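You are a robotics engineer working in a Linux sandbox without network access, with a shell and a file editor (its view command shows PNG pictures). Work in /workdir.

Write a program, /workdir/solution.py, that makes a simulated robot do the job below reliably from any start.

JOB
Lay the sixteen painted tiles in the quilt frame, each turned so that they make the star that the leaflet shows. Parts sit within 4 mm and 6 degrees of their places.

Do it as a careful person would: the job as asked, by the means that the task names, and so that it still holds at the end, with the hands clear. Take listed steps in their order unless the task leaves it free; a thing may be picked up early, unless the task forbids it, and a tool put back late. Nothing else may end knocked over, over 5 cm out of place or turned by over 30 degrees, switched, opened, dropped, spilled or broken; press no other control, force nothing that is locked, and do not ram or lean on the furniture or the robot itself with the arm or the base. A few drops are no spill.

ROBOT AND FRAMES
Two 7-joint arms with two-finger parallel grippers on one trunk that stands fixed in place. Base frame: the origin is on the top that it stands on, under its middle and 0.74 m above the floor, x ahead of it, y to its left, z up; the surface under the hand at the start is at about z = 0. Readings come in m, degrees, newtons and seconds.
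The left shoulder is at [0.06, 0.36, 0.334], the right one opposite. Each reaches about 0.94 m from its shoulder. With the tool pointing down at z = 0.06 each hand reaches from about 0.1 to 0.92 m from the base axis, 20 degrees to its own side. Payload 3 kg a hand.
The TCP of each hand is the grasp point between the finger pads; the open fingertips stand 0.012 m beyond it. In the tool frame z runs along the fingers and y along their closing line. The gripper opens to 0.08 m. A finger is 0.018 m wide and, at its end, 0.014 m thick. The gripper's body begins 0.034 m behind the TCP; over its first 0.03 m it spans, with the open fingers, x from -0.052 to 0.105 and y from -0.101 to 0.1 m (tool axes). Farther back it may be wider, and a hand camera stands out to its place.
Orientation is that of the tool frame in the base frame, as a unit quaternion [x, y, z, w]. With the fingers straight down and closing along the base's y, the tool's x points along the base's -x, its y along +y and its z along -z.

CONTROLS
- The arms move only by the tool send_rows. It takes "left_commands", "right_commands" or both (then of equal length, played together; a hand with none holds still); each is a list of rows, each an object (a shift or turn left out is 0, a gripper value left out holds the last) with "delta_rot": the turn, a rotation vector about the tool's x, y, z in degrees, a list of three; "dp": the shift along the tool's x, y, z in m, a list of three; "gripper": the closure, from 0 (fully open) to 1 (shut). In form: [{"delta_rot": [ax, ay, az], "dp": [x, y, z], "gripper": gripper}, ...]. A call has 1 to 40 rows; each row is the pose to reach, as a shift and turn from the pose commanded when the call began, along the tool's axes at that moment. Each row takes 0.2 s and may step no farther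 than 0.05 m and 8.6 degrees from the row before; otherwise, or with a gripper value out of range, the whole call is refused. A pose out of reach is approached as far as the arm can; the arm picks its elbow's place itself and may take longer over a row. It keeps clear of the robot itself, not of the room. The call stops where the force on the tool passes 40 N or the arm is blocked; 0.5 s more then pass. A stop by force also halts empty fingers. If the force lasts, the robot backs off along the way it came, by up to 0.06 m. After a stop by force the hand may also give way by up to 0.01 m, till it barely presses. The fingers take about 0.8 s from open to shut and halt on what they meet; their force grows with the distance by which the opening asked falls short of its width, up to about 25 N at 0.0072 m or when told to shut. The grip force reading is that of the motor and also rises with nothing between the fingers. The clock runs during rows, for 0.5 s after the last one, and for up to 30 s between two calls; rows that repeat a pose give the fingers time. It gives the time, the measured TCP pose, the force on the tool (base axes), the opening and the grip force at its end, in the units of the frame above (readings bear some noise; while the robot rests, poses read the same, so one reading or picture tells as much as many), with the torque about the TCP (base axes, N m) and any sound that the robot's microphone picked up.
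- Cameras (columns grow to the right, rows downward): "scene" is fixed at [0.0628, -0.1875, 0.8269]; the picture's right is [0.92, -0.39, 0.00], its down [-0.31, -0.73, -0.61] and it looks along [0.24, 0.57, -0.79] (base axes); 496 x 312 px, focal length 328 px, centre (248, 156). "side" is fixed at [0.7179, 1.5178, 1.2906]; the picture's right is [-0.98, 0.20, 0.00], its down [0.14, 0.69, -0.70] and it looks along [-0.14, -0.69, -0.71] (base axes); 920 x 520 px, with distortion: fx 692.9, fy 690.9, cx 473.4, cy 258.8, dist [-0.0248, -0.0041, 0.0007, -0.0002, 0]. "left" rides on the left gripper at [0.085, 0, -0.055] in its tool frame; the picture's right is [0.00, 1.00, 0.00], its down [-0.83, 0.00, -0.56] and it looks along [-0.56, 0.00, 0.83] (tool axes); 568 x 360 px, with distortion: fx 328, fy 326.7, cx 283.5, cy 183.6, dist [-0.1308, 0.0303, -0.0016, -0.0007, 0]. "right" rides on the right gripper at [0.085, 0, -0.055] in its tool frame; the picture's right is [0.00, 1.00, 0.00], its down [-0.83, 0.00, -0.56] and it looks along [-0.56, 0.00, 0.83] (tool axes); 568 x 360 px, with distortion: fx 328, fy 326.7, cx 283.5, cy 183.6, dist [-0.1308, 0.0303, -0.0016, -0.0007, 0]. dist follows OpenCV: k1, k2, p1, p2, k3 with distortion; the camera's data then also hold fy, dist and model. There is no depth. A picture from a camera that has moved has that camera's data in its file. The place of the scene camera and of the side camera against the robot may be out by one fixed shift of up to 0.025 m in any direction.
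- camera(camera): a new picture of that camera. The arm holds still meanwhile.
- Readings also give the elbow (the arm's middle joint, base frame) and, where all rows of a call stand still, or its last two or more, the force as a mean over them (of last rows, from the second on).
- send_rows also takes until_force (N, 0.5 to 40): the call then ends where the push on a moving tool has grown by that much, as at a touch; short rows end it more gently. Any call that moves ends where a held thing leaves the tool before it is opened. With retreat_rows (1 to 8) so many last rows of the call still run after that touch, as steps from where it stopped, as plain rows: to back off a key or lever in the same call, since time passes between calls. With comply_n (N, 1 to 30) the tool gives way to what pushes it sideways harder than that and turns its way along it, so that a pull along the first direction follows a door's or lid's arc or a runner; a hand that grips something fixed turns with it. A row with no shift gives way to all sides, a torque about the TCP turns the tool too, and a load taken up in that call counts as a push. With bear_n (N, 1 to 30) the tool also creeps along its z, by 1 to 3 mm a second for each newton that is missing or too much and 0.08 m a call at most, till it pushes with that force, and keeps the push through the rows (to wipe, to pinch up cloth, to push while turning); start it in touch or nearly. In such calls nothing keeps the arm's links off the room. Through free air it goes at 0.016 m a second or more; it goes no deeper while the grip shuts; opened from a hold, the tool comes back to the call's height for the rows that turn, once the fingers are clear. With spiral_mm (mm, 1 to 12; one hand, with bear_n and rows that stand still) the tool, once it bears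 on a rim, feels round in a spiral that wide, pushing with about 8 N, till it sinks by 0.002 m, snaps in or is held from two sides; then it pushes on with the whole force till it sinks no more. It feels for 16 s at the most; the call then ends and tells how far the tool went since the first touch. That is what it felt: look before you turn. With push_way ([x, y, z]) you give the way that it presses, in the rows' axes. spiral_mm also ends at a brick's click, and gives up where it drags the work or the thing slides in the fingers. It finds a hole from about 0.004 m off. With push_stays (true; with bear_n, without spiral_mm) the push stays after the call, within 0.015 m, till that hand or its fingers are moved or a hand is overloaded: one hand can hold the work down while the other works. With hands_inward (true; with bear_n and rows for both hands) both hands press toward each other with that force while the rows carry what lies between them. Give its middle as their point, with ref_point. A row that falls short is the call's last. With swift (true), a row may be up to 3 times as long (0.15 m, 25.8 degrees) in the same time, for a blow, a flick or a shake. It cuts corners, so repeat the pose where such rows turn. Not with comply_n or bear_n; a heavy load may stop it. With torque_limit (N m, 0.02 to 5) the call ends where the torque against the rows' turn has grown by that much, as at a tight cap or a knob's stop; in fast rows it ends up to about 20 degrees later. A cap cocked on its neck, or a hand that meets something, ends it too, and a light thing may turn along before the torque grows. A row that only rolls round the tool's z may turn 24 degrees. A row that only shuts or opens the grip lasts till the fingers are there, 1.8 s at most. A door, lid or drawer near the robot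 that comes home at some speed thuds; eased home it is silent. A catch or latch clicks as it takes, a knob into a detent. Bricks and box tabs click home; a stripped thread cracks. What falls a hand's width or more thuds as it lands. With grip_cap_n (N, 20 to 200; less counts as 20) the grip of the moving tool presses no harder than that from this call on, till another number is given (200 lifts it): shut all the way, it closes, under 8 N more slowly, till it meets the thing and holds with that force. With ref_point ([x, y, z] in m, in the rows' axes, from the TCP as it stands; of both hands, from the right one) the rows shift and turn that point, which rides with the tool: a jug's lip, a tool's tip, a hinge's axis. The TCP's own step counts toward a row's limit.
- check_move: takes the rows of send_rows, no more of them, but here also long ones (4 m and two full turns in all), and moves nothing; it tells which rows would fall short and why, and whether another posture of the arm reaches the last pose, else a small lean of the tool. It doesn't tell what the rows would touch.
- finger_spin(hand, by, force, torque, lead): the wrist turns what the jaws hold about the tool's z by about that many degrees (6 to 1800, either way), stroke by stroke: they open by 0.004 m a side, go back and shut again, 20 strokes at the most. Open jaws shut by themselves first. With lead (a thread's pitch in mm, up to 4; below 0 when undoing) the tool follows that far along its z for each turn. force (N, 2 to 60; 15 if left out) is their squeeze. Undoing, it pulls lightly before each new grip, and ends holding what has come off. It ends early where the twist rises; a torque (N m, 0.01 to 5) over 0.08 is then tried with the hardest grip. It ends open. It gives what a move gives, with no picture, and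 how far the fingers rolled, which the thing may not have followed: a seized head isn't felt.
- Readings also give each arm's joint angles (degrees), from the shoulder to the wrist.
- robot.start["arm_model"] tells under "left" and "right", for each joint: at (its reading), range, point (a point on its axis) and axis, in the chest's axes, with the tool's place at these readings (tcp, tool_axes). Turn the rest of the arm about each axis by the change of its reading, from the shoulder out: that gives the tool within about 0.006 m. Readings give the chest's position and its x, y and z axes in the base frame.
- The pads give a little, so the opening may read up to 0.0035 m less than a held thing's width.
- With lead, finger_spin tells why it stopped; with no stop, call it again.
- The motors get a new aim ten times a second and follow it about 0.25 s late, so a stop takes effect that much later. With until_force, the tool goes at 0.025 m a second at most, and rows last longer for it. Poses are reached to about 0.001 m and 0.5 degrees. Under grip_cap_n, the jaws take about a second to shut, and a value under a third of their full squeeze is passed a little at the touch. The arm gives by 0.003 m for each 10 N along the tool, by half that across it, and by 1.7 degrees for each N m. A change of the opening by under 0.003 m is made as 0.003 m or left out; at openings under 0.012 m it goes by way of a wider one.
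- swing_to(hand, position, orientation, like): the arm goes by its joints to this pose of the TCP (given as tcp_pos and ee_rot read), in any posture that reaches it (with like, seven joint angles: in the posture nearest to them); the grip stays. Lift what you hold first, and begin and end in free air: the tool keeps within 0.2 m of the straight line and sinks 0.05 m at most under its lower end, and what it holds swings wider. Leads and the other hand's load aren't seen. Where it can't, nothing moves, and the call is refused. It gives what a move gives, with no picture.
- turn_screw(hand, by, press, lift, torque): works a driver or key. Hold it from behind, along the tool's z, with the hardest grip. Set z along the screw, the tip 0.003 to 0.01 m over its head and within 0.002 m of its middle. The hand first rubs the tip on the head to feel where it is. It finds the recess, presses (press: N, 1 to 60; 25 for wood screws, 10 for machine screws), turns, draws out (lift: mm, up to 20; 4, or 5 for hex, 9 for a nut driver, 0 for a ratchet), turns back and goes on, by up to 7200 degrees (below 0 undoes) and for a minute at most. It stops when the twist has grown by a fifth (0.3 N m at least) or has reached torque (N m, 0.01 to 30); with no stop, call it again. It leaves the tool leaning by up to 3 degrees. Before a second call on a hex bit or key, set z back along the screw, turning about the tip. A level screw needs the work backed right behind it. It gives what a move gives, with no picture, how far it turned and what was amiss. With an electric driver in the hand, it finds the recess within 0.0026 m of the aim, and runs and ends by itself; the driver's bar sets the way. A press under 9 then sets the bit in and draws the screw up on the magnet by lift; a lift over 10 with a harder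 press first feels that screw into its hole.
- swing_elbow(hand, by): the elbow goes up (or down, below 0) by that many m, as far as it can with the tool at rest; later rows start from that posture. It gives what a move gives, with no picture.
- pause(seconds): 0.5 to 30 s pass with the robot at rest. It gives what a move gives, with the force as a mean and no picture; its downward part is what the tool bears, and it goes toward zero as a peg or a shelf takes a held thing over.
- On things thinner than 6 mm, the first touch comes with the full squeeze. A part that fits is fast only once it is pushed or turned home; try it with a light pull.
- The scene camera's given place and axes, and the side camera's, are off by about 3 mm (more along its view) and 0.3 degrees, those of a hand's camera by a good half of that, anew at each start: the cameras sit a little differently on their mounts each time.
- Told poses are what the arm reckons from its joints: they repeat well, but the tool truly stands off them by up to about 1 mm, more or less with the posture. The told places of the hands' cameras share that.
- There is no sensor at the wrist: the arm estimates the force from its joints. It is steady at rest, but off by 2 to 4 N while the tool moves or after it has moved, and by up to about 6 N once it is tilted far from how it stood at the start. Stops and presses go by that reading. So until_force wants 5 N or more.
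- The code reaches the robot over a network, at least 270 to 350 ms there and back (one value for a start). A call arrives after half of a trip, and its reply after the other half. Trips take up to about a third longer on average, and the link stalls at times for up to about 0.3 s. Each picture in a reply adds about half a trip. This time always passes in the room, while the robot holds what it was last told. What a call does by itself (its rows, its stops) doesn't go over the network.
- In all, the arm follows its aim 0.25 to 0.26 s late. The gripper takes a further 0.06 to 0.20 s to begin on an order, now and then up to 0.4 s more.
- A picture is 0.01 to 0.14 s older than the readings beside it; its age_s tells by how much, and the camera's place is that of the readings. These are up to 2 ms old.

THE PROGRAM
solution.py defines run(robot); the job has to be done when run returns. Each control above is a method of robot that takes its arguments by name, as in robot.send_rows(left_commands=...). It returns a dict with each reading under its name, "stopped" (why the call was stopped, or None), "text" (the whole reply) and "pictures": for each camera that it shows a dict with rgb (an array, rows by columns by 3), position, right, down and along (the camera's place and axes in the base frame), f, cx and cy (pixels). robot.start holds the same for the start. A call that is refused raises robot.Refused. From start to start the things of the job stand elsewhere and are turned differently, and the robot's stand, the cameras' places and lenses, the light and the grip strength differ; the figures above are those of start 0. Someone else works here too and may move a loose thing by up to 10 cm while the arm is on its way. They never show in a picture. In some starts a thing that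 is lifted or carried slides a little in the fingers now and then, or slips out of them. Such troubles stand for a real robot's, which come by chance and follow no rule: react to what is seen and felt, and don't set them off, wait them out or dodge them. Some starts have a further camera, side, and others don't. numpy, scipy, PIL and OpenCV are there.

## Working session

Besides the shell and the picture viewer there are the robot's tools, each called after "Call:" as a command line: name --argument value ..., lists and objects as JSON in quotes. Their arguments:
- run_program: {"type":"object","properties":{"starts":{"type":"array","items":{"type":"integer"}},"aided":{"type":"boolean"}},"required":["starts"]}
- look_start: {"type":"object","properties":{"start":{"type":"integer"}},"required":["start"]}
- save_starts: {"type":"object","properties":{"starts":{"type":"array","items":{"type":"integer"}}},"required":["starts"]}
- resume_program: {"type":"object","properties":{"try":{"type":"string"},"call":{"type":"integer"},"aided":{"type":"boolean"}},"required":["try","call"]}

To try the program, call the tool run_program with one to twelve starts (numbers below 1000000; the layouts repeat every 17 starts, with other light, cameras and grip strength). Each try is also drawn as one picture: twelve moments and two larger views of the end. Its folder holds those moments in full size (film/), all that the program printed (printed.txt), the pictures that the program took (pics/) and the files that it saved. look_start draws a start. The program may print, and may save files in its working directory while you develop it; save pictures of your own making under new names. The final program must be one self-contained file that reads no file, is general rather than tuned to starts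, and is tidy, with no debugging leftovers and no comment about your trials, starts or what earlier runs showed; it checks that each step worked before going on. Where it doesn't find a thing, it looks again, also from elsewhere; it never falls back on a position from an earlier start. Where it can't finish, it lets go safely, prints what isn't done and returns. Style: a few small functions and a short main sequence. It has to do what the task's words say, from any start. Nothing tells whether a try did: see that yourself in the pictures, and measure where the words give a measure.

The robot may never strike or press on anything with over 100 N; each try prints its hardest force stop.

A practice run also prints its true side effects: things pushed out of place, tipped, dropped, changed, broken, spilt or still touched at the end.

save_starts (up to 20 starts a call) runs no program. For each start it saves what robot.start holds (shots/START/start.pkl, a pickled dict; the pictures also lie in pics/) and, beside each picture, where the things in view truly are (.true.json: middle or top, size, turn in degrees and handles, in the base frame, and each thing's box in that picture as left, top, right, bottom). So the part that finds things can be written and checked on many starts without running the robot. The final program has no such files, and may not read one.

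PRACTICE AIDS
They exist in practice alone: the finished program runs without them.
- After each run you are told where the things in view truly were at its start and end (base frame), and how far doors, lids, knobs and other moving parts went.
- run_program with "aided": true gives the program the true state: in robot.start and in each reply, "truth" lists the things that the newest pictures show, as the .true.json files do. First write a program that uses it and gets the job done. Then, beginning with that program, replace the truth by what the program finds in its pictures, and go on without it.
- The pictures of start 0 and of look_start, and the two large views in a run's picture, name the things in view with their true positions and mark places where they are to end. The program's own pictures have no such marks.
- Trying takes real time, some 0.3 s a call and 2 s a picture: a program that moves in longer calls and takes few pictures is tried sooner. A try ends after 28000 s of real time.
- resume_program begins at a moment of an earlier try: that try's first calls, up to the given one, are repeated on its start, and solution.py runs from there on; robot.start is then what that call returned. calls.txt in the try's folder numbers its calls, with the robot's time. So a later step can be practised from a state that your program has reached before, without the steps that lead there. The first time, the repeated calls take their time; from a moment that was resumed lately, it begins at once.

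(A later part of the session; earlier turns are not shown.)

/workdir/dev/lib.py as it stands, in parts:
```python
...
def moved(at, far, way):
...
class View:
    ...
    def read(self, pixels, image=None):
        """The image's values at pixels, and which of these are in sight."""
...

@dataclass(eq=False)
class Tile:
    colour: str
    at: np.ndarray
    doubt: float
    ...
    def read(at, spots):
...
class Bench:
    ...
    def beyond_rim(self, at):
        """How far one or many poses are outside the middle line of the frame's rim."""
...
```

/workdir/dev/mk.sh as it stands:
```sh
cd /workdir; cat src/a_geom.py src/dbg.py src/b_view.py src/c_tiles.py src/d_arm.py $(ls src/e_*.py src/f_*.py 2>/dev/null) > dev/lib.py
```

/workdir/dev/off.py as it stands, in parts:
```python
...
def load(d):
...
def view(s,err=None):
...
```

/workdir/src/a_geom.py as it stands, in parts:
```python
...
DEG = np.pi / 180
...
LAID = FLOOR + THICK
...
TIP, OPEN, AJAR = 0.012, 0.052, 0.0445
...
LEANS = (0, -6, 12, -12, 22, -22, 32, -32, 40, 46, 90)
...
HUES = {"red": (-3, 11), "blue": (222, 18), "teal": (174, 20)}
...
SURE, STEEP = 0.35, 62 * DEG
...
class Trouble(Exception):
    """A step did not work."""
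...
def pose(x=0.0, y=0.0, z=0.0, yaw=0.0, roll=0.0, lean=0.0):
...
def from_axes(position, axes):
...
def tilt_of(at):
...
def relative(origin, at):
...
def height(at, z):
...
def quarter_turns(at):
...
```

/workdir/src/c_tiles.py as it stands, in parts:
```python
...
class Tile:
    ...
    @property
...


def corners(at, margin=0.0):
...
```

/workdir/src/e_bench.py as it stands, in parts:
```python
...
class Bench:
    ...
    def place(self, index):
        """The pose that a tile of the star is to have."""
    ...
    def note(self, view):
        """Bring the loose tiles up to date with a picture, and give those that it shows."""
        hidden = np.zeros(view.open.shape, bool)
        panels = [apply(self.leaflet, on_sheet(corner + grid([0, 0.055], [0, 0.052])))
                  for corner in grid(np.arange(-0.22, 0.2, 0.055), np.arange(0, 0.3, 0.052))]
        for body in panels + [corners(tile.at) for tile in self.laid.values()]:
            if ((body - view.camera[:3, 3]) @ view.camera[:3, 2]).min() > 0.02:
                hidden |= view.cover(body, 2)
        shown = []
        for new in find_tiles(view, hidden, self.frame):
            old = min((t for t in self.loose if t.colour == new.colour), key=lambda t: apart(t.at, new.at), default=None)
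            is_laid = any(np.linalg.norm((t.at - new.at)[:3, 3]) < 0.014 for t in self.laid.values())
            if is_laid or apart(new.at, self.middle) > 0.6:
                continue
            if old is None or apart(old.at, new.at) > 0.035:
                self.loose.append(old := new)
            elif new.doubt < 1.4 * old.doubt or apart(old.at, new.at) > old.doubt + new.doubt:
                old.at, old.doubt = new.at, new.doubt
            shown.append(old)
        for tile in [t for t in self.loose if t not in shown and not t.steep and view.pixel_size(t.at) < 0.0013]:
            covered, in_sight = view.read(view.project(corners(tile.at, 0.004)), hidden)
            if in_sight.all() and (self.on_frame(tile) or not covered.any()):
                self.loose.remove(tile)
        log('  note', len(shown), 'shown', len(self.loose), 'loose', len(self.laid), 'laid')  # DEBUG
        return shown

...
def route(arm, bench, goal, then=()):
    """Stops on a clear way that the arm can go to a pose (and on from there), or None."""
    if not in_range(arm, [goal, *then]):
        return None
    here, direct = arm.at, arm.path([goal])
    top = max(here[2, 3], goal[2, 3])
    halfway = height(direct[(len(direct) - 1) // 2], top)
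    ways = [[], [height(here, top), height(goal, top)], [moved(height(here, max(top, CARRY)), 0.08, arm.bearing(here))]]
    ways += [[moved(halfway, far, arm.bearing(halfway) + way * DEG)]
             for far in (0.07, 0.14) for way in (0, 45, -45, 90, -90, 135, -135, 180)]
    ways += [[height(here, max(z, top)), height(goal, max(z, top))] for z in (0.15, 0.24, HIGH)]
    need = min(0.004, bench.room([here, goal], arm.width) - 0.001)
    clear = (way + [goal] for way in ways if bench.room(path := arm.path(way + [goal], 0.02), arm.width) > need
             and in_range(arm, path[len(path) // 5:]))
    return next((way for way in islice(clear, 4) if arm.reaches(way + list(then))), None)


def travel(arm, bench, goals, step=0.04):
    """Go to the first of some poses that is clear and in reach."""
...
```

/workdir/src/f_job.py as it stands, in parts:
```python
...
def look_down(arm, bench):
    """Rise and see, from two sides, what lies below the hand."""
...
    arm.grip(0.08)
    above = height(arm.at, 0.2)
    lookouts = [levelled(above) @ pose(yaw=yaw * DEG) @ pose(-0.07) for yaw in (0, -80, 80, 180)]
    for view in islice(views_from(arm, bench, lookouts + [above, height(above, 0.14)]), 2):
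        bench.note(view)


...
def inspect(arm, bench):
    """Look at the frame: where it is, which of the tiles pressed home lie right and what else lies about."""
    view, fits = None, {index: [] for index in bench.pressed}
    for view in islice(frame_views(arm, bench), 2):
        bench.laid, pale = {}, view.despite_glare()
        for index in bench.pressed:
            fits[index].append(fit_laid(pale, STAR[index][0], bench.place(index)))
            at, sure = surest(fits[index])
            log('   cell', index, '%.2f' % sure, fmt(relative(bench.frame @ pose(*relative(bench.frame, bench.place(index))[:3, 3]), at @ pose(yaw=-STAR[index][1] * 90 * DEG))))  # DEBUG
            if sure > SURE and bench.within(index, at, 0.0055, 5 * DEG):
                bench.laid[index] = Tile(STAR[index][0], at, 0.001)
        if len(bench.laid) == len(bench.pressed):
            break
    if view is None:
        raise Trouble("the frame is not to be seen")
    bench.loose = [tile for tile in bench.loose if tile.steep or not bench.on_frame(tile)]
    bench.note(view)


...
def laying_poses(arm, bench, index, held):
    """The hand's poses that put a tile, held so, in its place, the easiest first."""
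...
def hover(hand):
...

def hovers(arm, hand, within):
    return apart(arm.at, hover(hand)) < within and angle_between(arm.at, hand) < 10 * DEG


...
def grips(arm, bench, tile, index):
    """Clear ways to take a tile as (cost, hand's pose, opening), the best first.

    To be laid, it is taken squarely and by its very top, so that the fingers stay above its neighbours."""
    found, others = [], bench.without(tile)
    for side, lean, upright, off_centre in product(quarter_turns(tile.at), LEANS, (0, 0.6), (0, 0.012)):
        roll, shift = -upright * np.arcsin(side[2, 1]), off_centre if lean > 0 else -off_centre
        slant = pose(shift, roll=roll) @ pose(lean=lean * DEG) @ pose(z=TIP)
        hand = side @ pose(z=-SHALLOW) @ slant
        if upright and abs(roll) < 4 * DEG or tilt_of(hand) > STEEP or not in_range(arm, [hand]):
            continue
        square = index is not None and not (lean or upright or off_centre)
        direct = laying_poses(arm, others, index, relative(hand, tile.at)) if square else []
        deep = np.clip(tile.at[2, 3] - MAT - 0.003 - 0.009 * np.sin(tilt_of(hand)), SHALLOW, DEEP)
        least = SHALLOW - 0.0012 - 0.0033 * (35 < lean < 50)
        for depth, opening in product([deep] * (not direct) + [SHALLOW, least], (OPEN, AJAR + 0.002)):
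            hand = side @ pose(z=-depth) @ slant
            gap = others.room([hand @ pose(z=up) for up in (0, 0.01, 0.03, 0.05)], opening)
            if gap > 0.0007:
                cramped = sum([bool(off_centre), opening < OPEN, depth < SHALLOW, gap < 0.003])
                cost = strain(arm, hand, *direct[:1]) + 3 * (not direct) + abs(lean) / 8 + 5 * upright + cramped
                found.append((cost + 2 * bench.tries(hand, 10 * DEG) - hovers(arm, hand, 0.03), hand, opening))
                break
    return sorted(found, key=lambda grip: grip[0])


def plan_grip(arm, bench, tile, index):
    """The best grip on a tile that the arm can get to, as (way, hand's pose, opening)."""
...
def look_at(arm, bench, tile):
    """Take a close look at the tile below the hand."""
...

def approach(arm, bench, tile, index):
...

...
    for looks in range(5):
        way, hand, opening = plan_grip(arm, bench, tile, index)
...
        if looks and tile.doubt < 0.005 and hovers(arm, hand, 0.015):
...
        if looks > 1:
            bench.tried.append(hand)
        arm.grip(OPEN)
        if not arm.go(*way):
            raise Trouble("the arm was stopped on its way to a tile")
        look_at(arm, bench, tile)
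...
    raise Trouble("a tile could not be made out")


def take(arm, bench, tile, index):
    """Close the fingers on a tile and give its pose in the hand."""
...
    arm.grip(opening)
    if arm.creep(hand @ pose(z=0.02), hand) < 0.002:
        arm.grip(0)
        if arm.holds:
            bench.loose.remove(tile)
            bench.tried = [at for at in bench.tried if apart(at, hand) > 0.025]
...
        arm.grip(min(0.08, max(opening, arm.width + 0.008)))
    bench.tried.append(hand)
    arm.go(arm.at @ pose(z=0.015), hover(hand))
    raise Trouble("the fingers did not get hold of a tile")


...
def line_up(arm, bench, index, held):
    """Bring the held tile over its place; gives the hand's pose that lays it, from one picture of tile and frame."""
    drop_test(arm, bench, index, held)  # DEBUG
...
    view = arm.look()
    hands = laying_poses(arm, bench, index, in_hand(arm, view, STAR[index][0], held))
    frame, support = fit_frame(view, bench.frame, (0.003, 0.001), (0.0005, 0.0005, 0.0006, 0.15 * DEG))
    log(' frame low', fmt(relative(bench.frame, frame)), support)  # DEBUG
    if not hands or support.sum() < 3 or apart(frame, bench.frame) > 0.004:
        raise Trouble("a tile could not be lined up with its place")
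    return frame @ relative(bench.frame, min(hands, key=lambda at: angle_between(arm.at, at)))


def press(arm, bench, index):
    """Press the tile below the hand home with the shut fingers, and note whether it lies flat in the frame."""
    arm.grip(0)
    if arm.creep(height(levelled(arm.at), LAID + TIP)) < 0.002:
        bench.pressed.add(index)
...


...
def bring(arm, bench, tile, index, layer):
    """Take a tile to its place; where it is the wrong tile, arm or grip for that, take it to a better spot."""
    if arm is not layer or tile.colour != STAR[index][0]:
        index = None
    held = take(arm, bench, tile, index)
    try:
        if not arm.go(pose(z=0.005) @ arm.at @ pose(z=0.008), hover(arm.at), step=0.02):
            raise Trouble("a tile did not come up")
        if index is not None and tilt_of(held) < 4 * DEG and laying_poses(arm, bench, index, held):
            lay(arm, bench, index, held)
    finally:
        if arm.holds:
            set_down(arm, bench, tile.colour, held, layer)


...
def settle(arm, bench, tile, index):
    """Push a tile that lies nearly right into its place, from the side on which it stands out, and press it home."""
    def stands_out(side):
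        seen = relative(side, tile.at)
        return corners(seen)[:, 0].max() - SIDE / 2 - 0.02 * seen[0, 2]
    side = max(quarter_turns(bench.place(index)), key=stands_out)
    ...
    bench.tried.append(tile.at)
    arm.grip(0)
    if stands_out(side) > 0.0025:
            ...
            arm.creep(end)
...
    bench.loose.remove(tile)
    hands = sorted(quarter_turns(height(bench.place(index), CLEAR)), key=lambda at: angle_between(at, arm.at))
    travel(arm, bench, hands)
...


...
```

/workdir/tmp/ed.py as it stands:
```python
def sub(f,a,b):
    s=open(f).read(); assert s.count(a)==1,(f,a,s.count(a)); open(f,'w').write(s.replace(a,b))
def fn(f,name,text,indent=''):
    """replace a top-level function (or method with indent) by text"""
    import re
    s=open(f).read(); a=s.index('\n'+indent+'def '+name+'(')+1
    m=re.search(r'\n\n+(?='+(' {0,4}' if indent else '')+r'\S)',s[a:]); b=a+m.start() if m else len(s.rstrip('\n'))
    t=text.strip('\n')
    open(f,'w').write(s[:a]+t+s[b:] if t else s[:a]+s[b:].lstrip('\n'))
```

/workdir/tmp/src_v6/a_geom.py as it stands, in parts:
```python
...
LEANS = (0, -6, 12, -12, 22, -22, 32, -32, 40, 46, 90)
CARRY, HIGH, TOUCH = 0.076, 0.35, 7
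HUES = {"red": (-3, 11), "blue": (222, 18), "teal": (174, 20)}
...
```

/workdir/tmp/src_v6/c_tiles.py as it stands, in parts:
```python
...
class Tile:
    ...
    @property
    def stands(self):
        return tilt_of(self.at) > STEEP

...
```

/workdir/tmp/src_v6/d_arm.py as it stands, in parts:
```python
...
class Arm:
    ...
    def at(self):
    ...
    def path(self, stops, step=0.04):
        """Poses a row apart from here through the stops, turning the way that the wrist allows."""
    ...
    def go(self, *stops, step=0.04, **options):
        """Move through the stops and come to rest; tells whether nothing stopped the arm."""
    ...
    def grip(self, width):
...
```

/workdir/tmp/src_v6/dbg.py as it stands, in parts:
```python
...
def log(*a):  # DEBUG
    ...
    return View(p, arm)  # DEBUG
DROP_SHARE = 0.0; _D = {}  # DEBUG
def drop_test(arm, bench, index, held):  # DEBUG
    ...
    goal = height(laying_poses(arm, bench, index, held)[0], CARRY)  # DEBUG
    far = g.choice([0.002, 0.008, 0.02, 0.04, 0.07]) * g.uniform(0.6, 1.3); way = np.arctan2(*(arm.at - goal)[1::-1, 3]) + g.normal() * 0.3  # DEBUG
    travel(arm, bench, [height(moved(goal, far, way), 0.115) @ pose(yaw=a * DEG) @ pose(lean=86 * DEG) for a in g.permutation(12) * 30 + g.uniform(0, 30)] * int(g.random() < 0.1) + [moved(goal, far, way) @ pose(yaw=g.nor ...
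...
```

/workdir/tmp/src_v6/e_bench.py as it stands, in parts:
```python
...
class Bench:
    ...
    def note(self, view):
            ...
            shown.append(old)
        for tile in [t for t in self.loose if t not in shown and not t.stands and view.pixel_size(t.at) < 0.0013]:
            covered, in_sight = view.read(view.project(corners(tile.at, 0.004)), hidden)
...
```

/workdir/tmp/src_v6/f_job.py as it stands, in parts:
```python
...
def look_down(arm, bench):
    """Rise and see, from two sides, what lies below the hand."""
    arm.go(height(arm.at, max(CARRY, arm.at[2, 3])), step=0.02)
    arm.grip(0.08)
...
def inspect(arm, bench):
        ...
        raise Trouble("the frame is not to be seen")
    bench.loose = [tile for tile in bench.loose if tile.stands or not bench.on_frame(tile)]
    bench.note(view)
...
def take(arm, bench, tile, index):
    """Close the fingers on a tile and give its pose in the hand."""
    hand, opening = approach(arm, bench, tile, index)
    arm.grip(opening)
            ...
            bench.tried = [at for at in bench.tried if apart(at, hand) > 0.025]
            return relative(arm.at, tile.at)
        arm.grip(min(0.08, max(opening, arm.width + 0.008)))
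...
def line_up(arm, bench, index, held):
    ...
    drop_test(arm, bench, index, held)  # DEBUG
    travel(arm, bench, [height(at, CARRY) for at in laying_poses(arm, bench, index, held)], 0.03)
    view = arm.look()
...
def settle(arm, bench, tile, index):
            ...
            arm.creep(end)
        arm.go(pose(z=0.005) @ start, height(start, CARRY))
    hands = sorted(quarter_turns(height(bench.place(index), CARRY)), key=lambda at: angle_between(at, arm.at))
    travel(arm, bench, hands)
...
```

View /workdir/tmp/a.png

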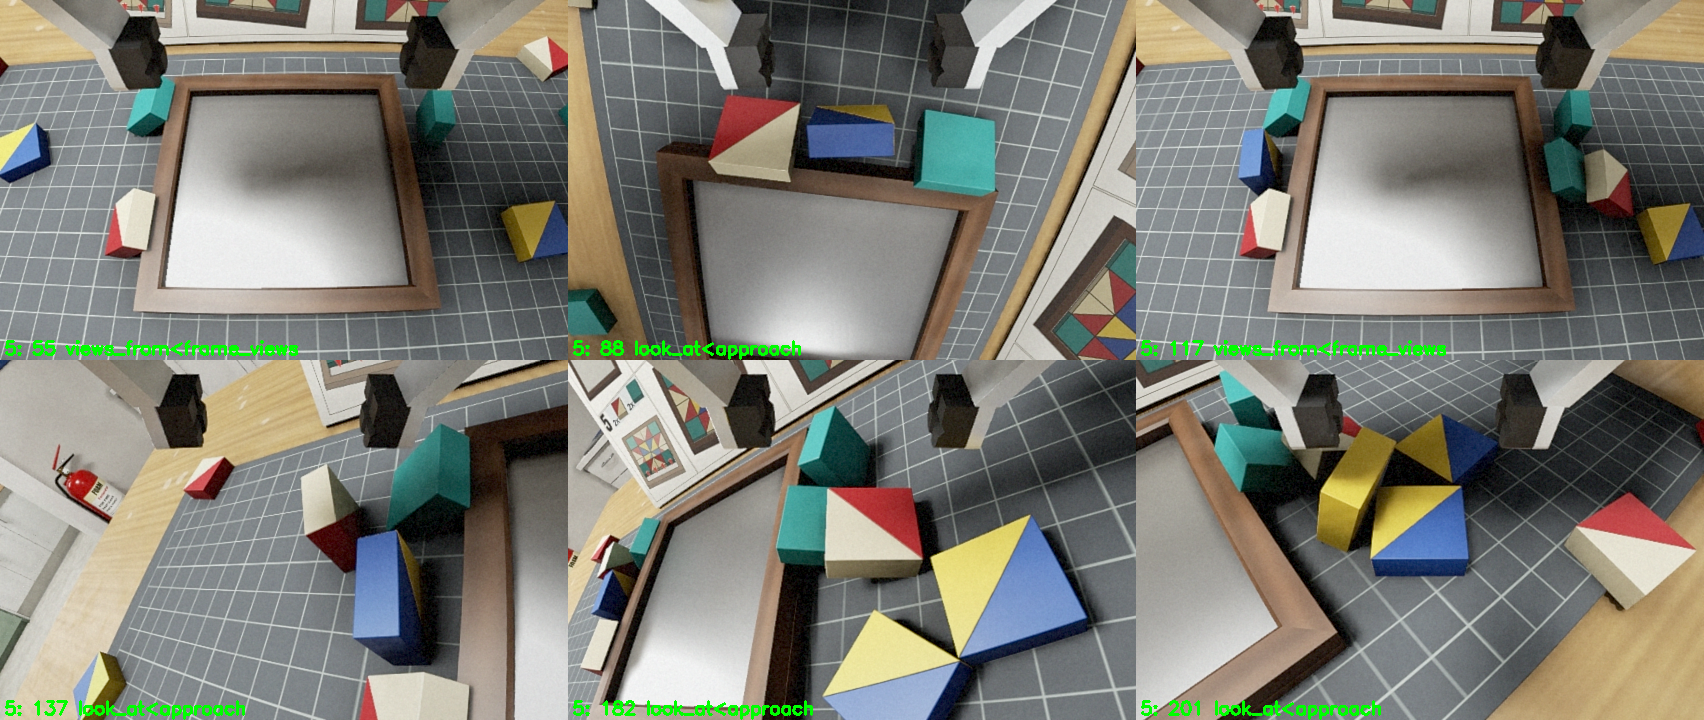

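```bash
cd /workdir; python3 - <<'E'
import sys; sys.path.insert(0,'tmp')
from ed import *
f='src/f_job.py'
sub('src/c_tiles.py','''    def stands(self):
        return tilt_of(self.at) > STEEP''','''    def steep(self):
        """Whether it leans so much that its top does not show from every side."""
        return tilt_of(self.at) > 30 * DEG''')
sub('src/e_bench.py','not t.stands','not t.steep')
sub(f,'if tile.stands or','if tile.steep or')
fn(f,'approach','''
def approach(arm, bench, tile, index):
    """Hover over a tile until a close look bears out how it lies, or several at least where.

    Gives the hand's pose and opening for it, and its pose in that hand."""
    for looks in range(5):
        way, hand, opening = plan_grip(arm, bench, tile, index)
        held = relative(hand, tile.at)
        if looks and tile.doubt < 0.005 and hovers(arm, hand, 0.015):
            return hand, opening, held
        if looks > 1:
            bench.tried.append(hand)
        arm.grip(OPEN)
        if not arm.go(*way):
            raise Trouble("the arm was stopped on its way to a tile")
        look_at(arm, bench, tile)
        if looks > 1 and np.linalg.norm(corners(hand @ held).mean(0) - corners(tile.at).mean(0)) < 0.012:
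            return hand, opening, held
    raise Trouble("a tile could not be made out")
''')
sub(f,'    hand, opening = approach(arm, bench, tile, index)','    hand, opening, held = approach(arm, bench, tile, index)')
sub(f,'return relative(arm.at, tile.at)','return relative(arm.at, hand @ held)')
sub(f,'''        arm.go(pose(z=0.005) @ start, height(start, CARRY))
    hands = sorted(quarter_turns(height(bench.place(index), CARRY))''','''        arm.go(pose(z=0.005) @ start, height(start, CLEAR))
    bench.loose.remove(tile)
    hands = sorted(quarter_turns(height(bench.place(index), CLEAR))''')
sub(f,'''        bench.pressed.add(index)
    arm.go(height(arm.at, CARRY))''','''        bench.pressed.add(index)
    arm.go(height(arm.at, CLEAR))''')
sub(f,'arm.go(height(arm.at, max(CARRY, arm.at[2, 3])), step=0.02)','arm.go(height(arm.at, max(CLEAR, arm.at[2, 3])), step=0.02)')
sub(f,'for at in laying_poses(arm, bench, index, held)], 0.03)','for at in laying_poses(arm, bench, index, held)], 0.048)')
sub('src/e_bench.py','max(top, CARRY)','max(top, CARRY)')
sub('src/a_geom.py','CARRY, HIGH, TOUCH = 0.076, 0.35, 7','CARRY, CLEAR, HIGH, TOUCH = 0.067, 0.078, 0.35, 7')
E
grep -n 'CARRY' src/[e-f]*.py | cut -c1-160; cd dev; python3 - <<'E'
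from off import *
import re
# how far below / tilted held tiles truly are at line_up
R=[]
for d in sorted(glob.glob('../runs/021*')+glob.glob('../runs/019*')+glob.glob('../runs/012*')+glob.glob('../runs/011*')):
    for k,s in enumerate(load(d)):
        if 'line_up' in s['tag']:
            p=s['pic']; h=from_axes(p['position'],[p[a] for a in ('right','down','along')])@np.linalg.inv(s['mount'])
            t=min([t for t in s['truth'] if 'tile' in t['name']],key=lambda t:np.linalg.norm(h[:3,3]-t['centre']))
            R.append((round((h[2,3]-t['foot_top_z'][0])*1000),t['tilt']))
import collections; print(sorted(collections.Counter(r[0] for r in R).items())); print([r for r in R if r[0]>25])
E
```

```text
src/e_bench.py:129:    ways = [[], [height(here, top), height(goal, top)], [moved(height(here, max(top, CARRY)), 0.08, arm.bearing(here))]]
src/f_job.py:263:    travel(arm, bench, [height(at, CARRY) for at in laying_poses(arm, bench, index, held)], 0.048)
src/f_job.py:314:    if arm.at[2, 3] < CARRY - 0.01:
src/f_job.py:315:        arm.go(height(arm.at, CARRY), step=0.02)
src/f_job.py:320:    ways = (route(arm, bench, height(hand, CARRY), [hand]) for hand in hands
src/f_job.py:428:                   if not route(left, bench, height(hand, CARRY), [hand])]
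[(20, 1), (21, 52), (22, 231), (23, 299), (24, 73), (25, 9), (26, 3), (27, 3), (28, 2)]
[(26, 0), (27, 1), (26, 2), (27, 1), (28, 4), (28, 4), (27, 2), (26, 0)]
```

```bash
cd /workdir; python3 - <<'E'
import sys; sys.path.insert(0,'tmp')
from ed import *
f='src/f_job.py'
sub(f,'''def hovers(''','''def carried(hand, held):
    """A hand's pose at the height that keeps its tile just over the laid ones, so that a fall would be short."""
    return height(hand, max(CARRY, LAID + 0.008 + hand[2, 3] - corners(hand @ held)[:, 2].min()))


def hovers(''')
sub(f,'''    travel(arm, bench, [height(at, CARRY) for at in laying_poses(arm, bench, index, held)], 0.048)
''','''    goals = [carried(at, held) for at in laying_poses(arm, bench, index, held)]
    with suppress(Trouble):
        travel(arm, bench, [from_axes(arm.at[:3, 3], goals[0][:3, :3].T)])
    if not arm.holds:
        raise Trouble("a tile slipped out of the fingers")
    travel(arm, bench, goals, 0.048)
''')
sub(f,'"""Bring the held tile over its place; gives the hand\'s pose that lays it, from one picture of tile and frame."""','"""Turn the held tile and bring it over its place; gives the hand\'s pose that lays it, from a picture of both."""')
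sub(f,'''    if arm.at[2, 3] < CARRY - 0.01:
        arm.go(height(arm.at, CARRY), step=0.02)''','''    if arm.at[2, 3] < CARRY - 0.002:
        arm.go(carried(arm.at, held), step=0.02)''')
sub(f,'route(arm, bench, height(hand, CARRY), [hand]) for hand in hands','route(arm, bench, carried(hand, held), [hand]) for hand in hands')
sub(f,'route(left, bench, height(hand, CARRY), [hand])','route(left, bench, height(hand, CLEAR), [hand])')
sub(f,'''    try:
        if not arm.go(pose(z=0.005) @ arm.at @ pose(z=0.008), hover(arm.at), step=0.02):''','''    lifted = height(hover(arm.at), max(carried(arm.at, held)[2, 3], arm.at[2, 3] + 0.025))
    try:
        if not arm.go(pose(z=0.005) @ arm.at @ pose(z=0.008), lifted, step=0.02):''')
E
sh dev/mk.sh; sed -n '/^def lay(/,/^def free/p' src/f_job.py | grep -n 'THICK'; cd dev; python3 show.py '023*t15' 26 27 28 31 32 33; python3 seg.py '023*t15' 26 33 q | cut -c1-110
```

```text
12:    if arm.creep(pose(z=THICK + 0.008) @ aside, pose(z=level) @ aside) > 0.002 or not arm.holds:
== 023_start15
look 26 views_from<look_down
note 6 shown 15 loose 0 laid
look 27 views_from<look_down
note 6 shown 15 loose 0 laid
look 28 views_from<frame_views
note 3 shown 15 loose 0 laid
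TROUBLE not seen
RECOVER 1 red 90 37
look 29 views_from<look_down
note 6 shown 15 loose 0 laid
look 30 views_from<look_down
note 6 shown 15 loose 0 laid
look 31 views_from<frame_views
note 4 shown 16 loose 0 laid
PLACE 0 red (560.1 398.0 16.7 | 67.6 -49.1 23.6)
look 32 look_at<approach
note 5 shown 17 loose 0 laid
tile red (545.4 421.1 28.2 | -46.0 -63.6 65.3) 0.003
look 33 look_at<approach
note 1 shown 17 loose 0 laid
TROUBLE a red tile is not where it was expected
RECOVER 2 red 90 37
```

View /workdir/tmp/a.png

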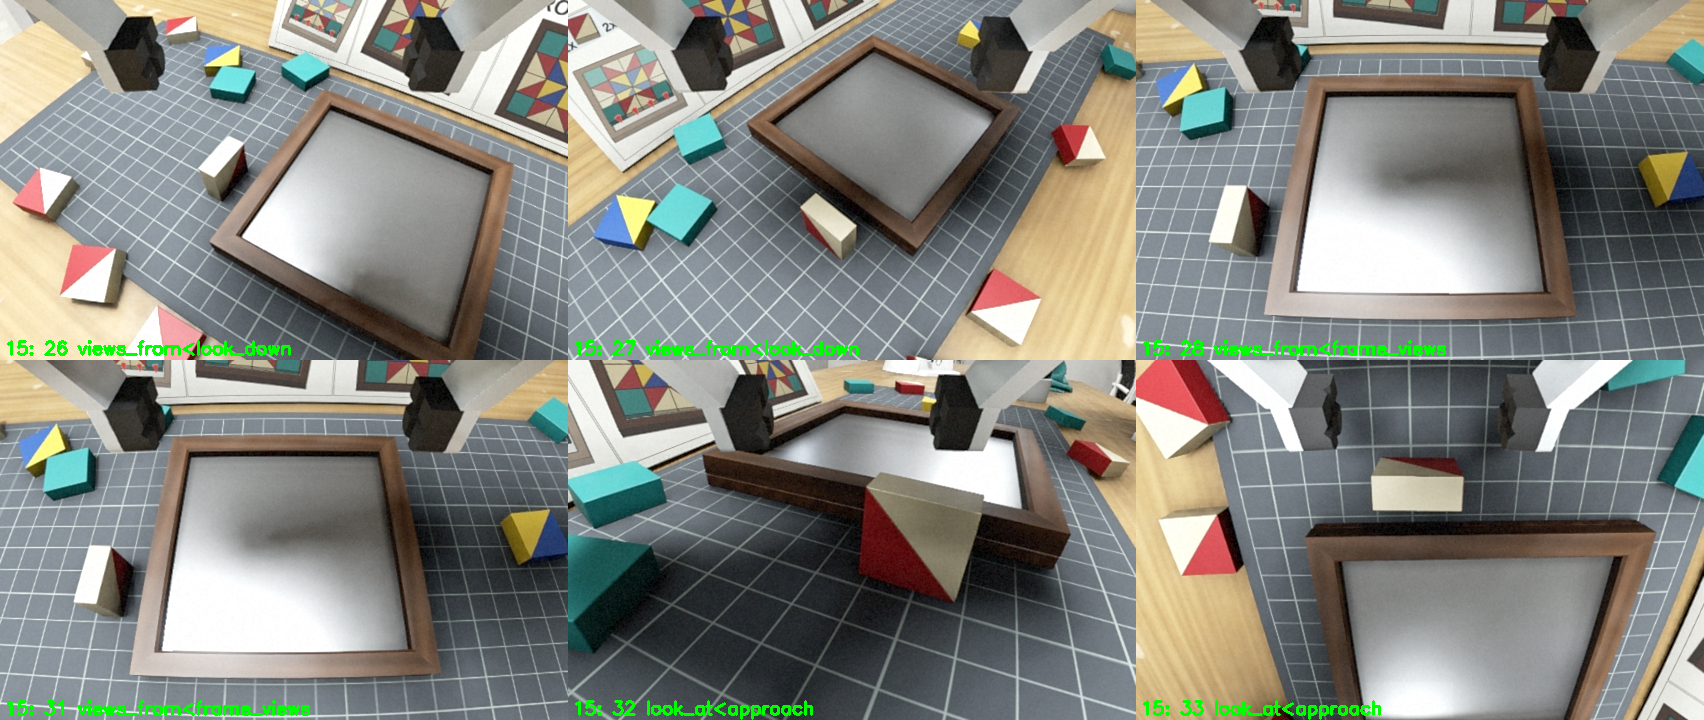

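```bash
cd /workdir; python3 - <<'E'
import sys; sys.path.insert(0,'tmp')
from ed import *
sub('src/f_job.py','abs(lean) / 8','abs(lean) % 90 / 8')
s=open('src/dbg.py').read().split('\n')
a=[k for k,l in enumerate(s) if l.startswith('    far = g.choice')][0]
s[a:a+2]=['    way = np.arctan2(*(arm.at - goal)[1::-1, 3]); out = g.uniform(0.004, 0.026); spot = next(at for far in np.arange(0, 0.4, 0.002) if bench.beyond_rim(at := moved(goal, far, way)) > out)  # DEBUG',
 '    travel(arm, bench, [height(spot, 0.064) @ pose(yaw=g.normal() * 5 * DEG), goal], 0.03)  # DEBUG']
open('src/dbg.py','w').write('\n'.join(s).replace('DROP_SHARE = 0.0','DROP_SHARE = 0.25'))
E
sh dev/mk.sh; cp dev/lib.py solution.py; python3 -m pyflakes solution.py 2>&1 | head; python3 -c "import solution"
```

```text
python3.13: No module named pyflakes
```

Call:
run_program --starts '[44,47,48,49]' --aided true

```text
start 44: the program ran to its end; ended at 1542 s after 924 calls; force stops 0; side effects: none; picture: runs/024_start44/film.png
truly, at the start (base frame, m): quilt tile middle [0.58, 0.29, 0.016], turned 135.0 degrees; quilt tile middle [0.199, 0.228, 0.016], turned 100.0 degrees; quilt tile middle [0.295, -0.073, 0.016], turned -81.0 degrees; quilt tile middle [0.14, 0.03, 0.016], turned 107.0 degrees; quilt tile middle [0.522, 0.348, 0.016], turned -135.0 degrees; quilt tile middle [0.289, 0.115, 0.016], turned 49.0 degrees; quilt tile middle [0.573, 0.593, 0.016], turned -37.0 degrees; quilt tile middle [0.573, 0.409, 0.016], turned 3.0 degrees; quilt tile middle [0.263, 0.391, 0.008], turned 121.0 degrees; quilt tile middle [0.701, 0.443, 0.016], turned -122.0 degrees; quilt tile middle [0.165, -0.035, 0.016], turned 132.0 degrees; quilt tile middle [0.493, 0.491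, 0.016], turned 10.0 degrees; quilt tile middle [0.338, 0.024, 0.016], turned 124.0 degrees; quilt tile middle [0.637, 0.496, 0.016], turned 13.0 degrees; quilt tile middle [0.333, 0.467, 0.008], turned -14.0 degrees; quilt tile middle [0.126, 0.174, 0.014], turned -116.0 degrees
truly, at the end (base frame, m): quilt tile middle [0.492, 0.231, 0.028], turned -135.0 degrees; quilt tile middle [0.35, 0.259, 0.028], turned -135.0 degrees; quilt tile middle [0.35, 0.202, 0.028], turned 45.0 degrees; quilt tile middle [0.405, 0.317, 0.028], turned -135.0 degrees; quilt tile middle [0.435, 0.174, 0.028], turned 135.0 degrees; quilt tile middle [0.435, 0.232, 0.028], turned 45.0 degrees; quilt tile middle [0.378, 0.231, 0.028], turned -45.0 degrees; quilt tile middle [0.463, 0.203, 0.028], turned 45.0 degrees; quilt tile middle [0.378, 0.288, 0.028], turned 45.0 degrees; quilt tile middle [0.407, 0.203, 0.028], turned -45.0 degrees; quilt tile middle [0.406, 0.26, 0.028], turned 135.0 degrees; quilt tile middle [0.463, 0.26, 0.028], turned -45.0 degrees; quilt tile middle [0.406, 0.145, 0.028], turned 135.0 degrees; quilt tile middle [0.434, 0.288, 0.028], turned 135.0 degrees; quilt tile middle [0.378, 0.174, 0.028], turned -45.0 degrees; quilt tile middle [0.32, 0.232, 0.028], turned 135.0 degrees
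The star is laid.

start 47: the program ran to its end; ended at 1281 s after 723 calls; force stops 0; side effects: none; picture: runs/024_start47/film.png
truly, at the start (base frame, m): quilt tile middle [0.617, 0.281, 0.016], turned -53.0 degrees; quilt tile middle [0.247, 0.31, 0.013], turned 152.0 degrees; quilt tile middle [0.291, 0.001, 0.016], turned 130.0 degrees; quilt tile middle [0.245, -0.075, 0.016], turned 143.0 degrees; quilt tile middle [0.523, 0.318, 0.016], turned -97.0 degrees; quilt tile middle [0.271, 0.131, 0.016], turned -141.0 degrees; quilt tile middle [0.43, 0.434, 0.016], turned -96.0 degrees; quilt tile middle [0.722, 0.4, 0.016], turned -95.0 degrees; quilt tile middle [0.112, 0.144, 0.016], turned 112.0 degrees; quilt tile middle [0.716, 0.486, 0.012], turned 128.0 degrees; quilt tile middle [0.205, 0.027, 0.016], turned 150.0 degrees; quilt tile middle [0.582, 0.524, 0.016], turned 134.0 degrees; quilt tile middle [0.312, 0.074, 0.016], turned 49.0 degrees; quilt tile middle [0.569, 0.417, 0.016], turned -81.0 degrees; quilt tile middle [0.275, 0.54, 0.008], turned -124.0 degrees; quilt tile middle [0.147, 0.21, 0.013], turned -166.0 degrees
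truly, at the end (base frame, m): quilt tile middle [0.408, 0.147, 0.028], turned -45.0 degrees; quilt tile middle [0.351, 0.261, 0.028], turned -135.0 degrees; quilt tile middle [0.465, 0.204, 0.028], turned 45.0 degrees; quilt tile middle [0.406, 0.318, 0.028], turned -135.0 degrees; quilt tile middle [0.436, 0.175, 0.028], turned 135.0 degrees; quilt tile middle [0.408, 0.204, 0.028], turned -45.0 degrees; quilt tile middle [0.408, 0.26, 0.028], turned 135.0 degrees; quilt tile middle [0.435, 0.29, 0.028], turned -135.0 degrees; quilt tile middle [0.379, 0.289, 0.028], turned -45.0 degrees; quilt tile middle [0.379, 0.232, 0.028], turned -135.0 degrees; quilt tile middle [0.436, 0.232, 0.028], turned 135.0 degrees; quilt tile middle [0.379, 0.175, 0.028], turned -45.0 degrees; quilt tile middle [0.492, 0.234, 0.028], turned -135.0 degrees; quilt tile middle [0.463, 0.262, 0.028], turned -135.0 degrees; quilt tile middle [0.35, 0.203, 0.028], turned 44.0 degrees; quilt tile middle [0.321, 0.233, 0.028], turned -45.0 degrees
The star is laid.

start 48: the program ran to its end; ended at 1565 s after 930 calls; force stops 0; side effects: none; picture: runs/024_start48/film.png
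truly, at the start (base frame, m): quilt tile middle [0.587, 0.27, 0.016], turned -137.0 degrees; quilt tile middle [0.205, 0.256, 0.014], turned -38.0 degrees; quilt tile middle [0.23, -0.098, 0.016], turned -131.0 degrees; quilt tile middle [0.27, 0.003, 0.016], turned 11.0 degrees; quilt tile middle [0.511, 0.327, 0.016], turned -167.0 degrees; quilt tile middle [0.289, 0.115, 0.016], turned 49.0 degrees; quilt tile middle [0.29, 0.384, 0.008], turned -177.0 degrees; quilt tile middle [0.615, 0.399, 0.016], turned -51.0 degrees; quilt tile middle [0.13, 0.044, 0.016], turned 11.0 degrees; quilt tile middle [0.701, 0.296, 0.013], turned -123.0 degrees; quilt tile middle [0.173, -0.05, 0.016], turned -76.0 degrees; quilt tile middle [0.435, 0.397, 0.016], turned -165.0 degrees; quilt tile middle [0.383, 0.036, 0.016], turned 116.0 degrees; quilt tile middle [0.709, 0.484, 0.013], turned 13.0 degrees; quilt tile middle [0.537, 0.531, 0.016], turned -21.0 degrees; quilt tile middle [0.115, 0.175, 0.013], turned 129.0 degrees
truly, at the end (base frame, m): quilt tile middle [0.406, 0.317, 0.028], turned -44.0 degrees; quilt tile middle [0.35, 0.259, 0.028], turned -135.0 degrees; quilt tile middle [0.378, 0.288, 0.028], turned 45.0 degrees; quilt tile middle [0.407, 0.146, 0.028], turned 45.0 degrees; quilt tile middle [0.464, 0.203, 0.028], turned 45.0 degrees; quilt tile middle [0.435, 0.231, 0.028], turned 45.0 degrees; quilt tile middle [0.378, 0.23, 0.028], turned -135.0 degrees; quilt tile middle [0.463, 0.259, 0.028], turned -135.0 degrees; quilt tile middle [0.434, 0.287, 0.028], turned 135.0 degrees; quilt tile middle [0.406, 0.259, 0.028], turned 135.0 degrees; quilt tile middle [0.407, 0.202, 0.028], turned 45.0 degrees; quilt tile middle [0.435, 0.174, 0.028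], turned 135.0 degrees; quilt tile middle [0.492, 0.231, 0.028], turned -135.0 degrees; quilt tile middle [0.349, 0.201, 0.028], turned 45.0 degrees; quilt tile middle [0.378, 0.174, 0.028], turned 44.0 degrees; quilt tile middle [0.32, 0.232, 0.028], turned -45.0 degrees
The star is laid.

start 49: the program ran to its end; ended at 1435 s after 828 calls; force stops 0; side effects: none; picture: runs/024_start49/film.png
truly, at the start (base frame, m): quilt tile middle [0.663, 0.305, 0.016], turned 27.0 degrees; quilt tile middle [0.414, 0.484, 0.008], turned -132.0 degrees; quilt tile middle [0.287, 0.01, 0.016], turned -16.0 degrees; quilt tile middle [0.373, -0.005, 0.016], turned 81.0 degrees; quilt tile middle [0.622, 0.463, 0.016], turned -156.0 degrees; quilt tile middle [0.332, 0.151, 0.016], turned 141.0 degrees; quilt tile middle [0.502, 0.717, 0.008], turned -76.0 degrees; quilt tile middle [0.769, 0.542, 0.016], turned -137.0 degrees; quilt tile middle [0.283, 0.34, 0.013], turned -89.0 degrees; quilt tile middle [0.71, 0.395, 0.016], turned -13.0 degrees; quilt tile middle [0.202, 0.089, 0.016], turned 177.0 degrees; quilt tile middle [0.479, 0.534, 0.013], turned -19.0 degrees; quilt tile middle [0.425, 0.138, 0.016], turned -57.0 degrees; quilt tile middle [0.797, 0.438, 0.016], turned -4.0 degrees; quilt tile middle [0.566, 0.583, 0.016], turned 59.0 degrees; quilt tile middle [0.14, 0.202, 0.013], turned -16.0 degrees
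truly, at the end (base frame, m): quilt tile middle [0.476, 0.388, 0.028], turned 44.0 degrees; quilt tile middle [0.533, 0.273, 0.028], turned 45.0 degrees; quilt tile middle [0.419, 0.272, 0.028], turned 45.0 degrees; quilt tile middle [0.476, 0.216, 0.028], turned 45.0 degrees; quilt tile middle [0.505, 0.244, 0.028], turned 136.0 degrees; quilt tile middle [0.476, 0.272, 0.028], turned -44.0 degrees; quilt tile middle [0.448, 0.301, 0.028], turned -134.0 degrees; quilt tile middle [0.504, 0.359, 0.028], turned 135.0 degrees; quilt tile middle [0.42, 0.33, 0.028], turned -134.0 degrees; quilt tile middle [0.505, 0.302, 0.028], turned 45.0 degrees; quilt tile middle [0.476, 0.33, 0.028], turned -135.0 degrees; quilt tile middle [0.534, 0.33, 0.028], turned -45.0 degrees; quilt tile middle [0.562, 0.301, 0.028], turned 45.0 degrees; quilt tile middle [0.447, 0.359, 0.028], turned -44.0 degrees; quilt tile middle [0.448, 0.244, 0.028], turned -45.0 degrees; quilt tile middle [0.391, 0.301, 0.028], turned -45.0 degrees
The star is laid.
```

```bash
cd /workdir; python3 dev/brief.py '024*' | sed 's/ <TROUBLE drop test @[0-9]*>//g'; cat > tmp/dt.py <<'E'
import sys; sys.path.insert(0,'dev')
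from off import *
import re
for d in sorted(glob.glob('runs/'+sys.argv[1])):
    S=load(d); look=0; out=[]
    for l in open(d+'/log.txt'):
        m=re.match(r'  look (\d+)',l)
        if m: look=int(m[1])
        if l.startswith('TROUBLE') and look+1<len(S):
            a={tuple(np.round(t['centre'],2)) for t in S[look]['truth']}; b={t['yaw'] for t in S[look]['truth']}
            v=view(S[look+1]); p=(v.hand@pose(.07))[:2,3]
            t=min([t for t in S[look+1]['truth'] if 'tile' in t['name'] and tuple(np.round(t['centre'],2)) not in a],key=lambda t:np.linalg.norm(p-t['centre'][:2]),default=None)
            if t and np.linalg.norm(p-t['centre'][:2])<.1: out.append('%d:%d'%(look,t['tilt']))
    print(d[-7:],' '.join(out))
E
python3 tmp/dt.py '024*'
```

```text
024_start44 P0 <where it was expected @14> P0 drop@18 P0+ P1+ P2+ P3+ P4 drop@34 P4+ P5+ P6+ P7+ P8+ P9+ P10 drop@56 P10+ P11 P11+ P12+ P13 P13 drop@73 P13+ P14 P14+ P15 P15 drop@89 P15 <where it was expected @93> P15 right@97 P15+
024_start47 P0 drop@16 P0+ P1+ P2+ P3+ P4+ P5 drop@35 P5+ P6+ P7+ P8 drop@49 P8+ P9+ P10+ P11+ P12+ P13 P13+ P14 P14+ P15 P15+
024_start48 P0 drop@19 P0 <where it was expected @25> P0+ P1+ P2+ P3+ P4+ P5+ P6 drop@47 P6 P6+ P7 drop@57 P7+ P8+ P9 P9+ P10 P10+ P11 drop@77 P11+ P12 P12+ P13 drop@93 P13+ P14 P14+ P15 P15 drop@107 P15+
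024_start49 P0 drop@19 P0 <now the measured one @23> P0+ P1+ P2+ P3+ P4 drop@39 P4+ P5+ P6+ P7+ P8+ P9 drop@58 P9+ P10 <out of the fingers @65> P10+ P11 <now the measured one @72> P11+ P12+ P13 <out of the fingers @82> P13+ P14 P14+ P15 P15 drop@96 P15 P15+
start44 18:0 34:180 56:180 89:90
start47 16:0 35:155
start48 19:90 47:90 57:180 77:45 93:180 107:42
start49 19:0 23:0 39:180 58:180 72:0 96:90
```

```bash
cd /workdir; sed -i 's/DROP_SHARE = 0.25/DROP_SHARE = 0.0/' src/dbg.py; cp -r src tmp/src_v7; cat > dev/final.sh <<'E'
cd /workdir; sh dev/mk.sh; python3 - <<'P'
import re, ast
s=''.join(l for l in open('dev/lib.py') if '# DEBUG' not in l)
s=re.sub(r'\n+(?=(def |class |@dataclass|# -----))',lambda m:'\n\n\n',s)
s=s.replace('(eq=False)\n\n\n','(eq=False)\n'); s=re.sub(r'(# -----.*)\n\n\n',r'\1\n\n',s)
open('solution.py','w').write(s); t=ast.parse(s)
print(len(s.split('\n')),'lines; long:',[(k+1,len(l)) for k,l in enumerate(s.split('\n')) if len(l)>120])
names=[n.name for n in ast.walk(t) if isinstance(n,(ast.FunctionDef,ast.ClassDef))]+re.findall(r'\b[A-Z][A-Z_]+\b',s)
print('unused',{n for n in names if len(re.findall(r'\b'+n+r'\b',s))<2}, re.findall(r'log\(.|fmt|truth|pickle',s))
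P
E
sh dev/final.sh; awk 'length>120 {print FNR": "$0}' solution.py
```

```text
1258 lines; long: [(312, 121), (429, 121), (504, 124), (690, 124), (713, 121), (893, 121), (1066, 121), (1086, 121), (1173, 122), (1196, 123)]
unused {'run', 'INTER_LINEAR', 'TCP'} ['log(s', 'log(v']
312:     seeds = grid(np.arange(0.1, 0.36, 0.02), np.arange(-0.24, 0.25, 0.02), [-RIM], np.arange(-30, 31, 6) * DEG, [0], [0])
429:         return fit_tile(view, colour, best_pose(score, seeds, [0.004, 0.004, 0.002, 6 * DEG, spread, spread], rounds)[0])
504:     levels = [(-TIP, 0.009, 0.0, 0.014), (0.0, 0.009, 0.0, 0.015), (0.009, 0.009, 0.0, 0.016), (0.036, 0.011, 0.012, 0.028)]
690:         return sorted(set(range(len(STAR))) - set(self.laid), key=lambda k: (not (stray and self.nearly_laid(stray, k)), k))
713:             old = min((t for t in self.loose if t.colour == new.colour), key=lambda t: apart(t.at, new.at), default=None)
893:         for view in views_from(arm, bench, [bench.frame @ pose(yaw=(yaw + 90 * (arm.name == "right")) * DEG) @ lookout]):
1066:     merit = np.minimum(bench.space(shifts @ bench.place(index)), 0.0035) - 0.1 * np.linalg.norm(shifts[:, :2, 3], axis=1)
1086:     return [spots[k] for k in np.argsort(merits)[::-1] if space[k] > 0.015 and 0.31 < apart(spots[k], layer.foot) < 0.68]
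1173:     """Set the shut fingers on a tile that no hand can grip and draw it, in short strokes, to where there is more room."""
1196:                 + 40 * max(0, 0.3 - apart(tile.at, arm.foot)) + min([g[0] for g in grips(arm, bench, tile, index)] + [12]))
```

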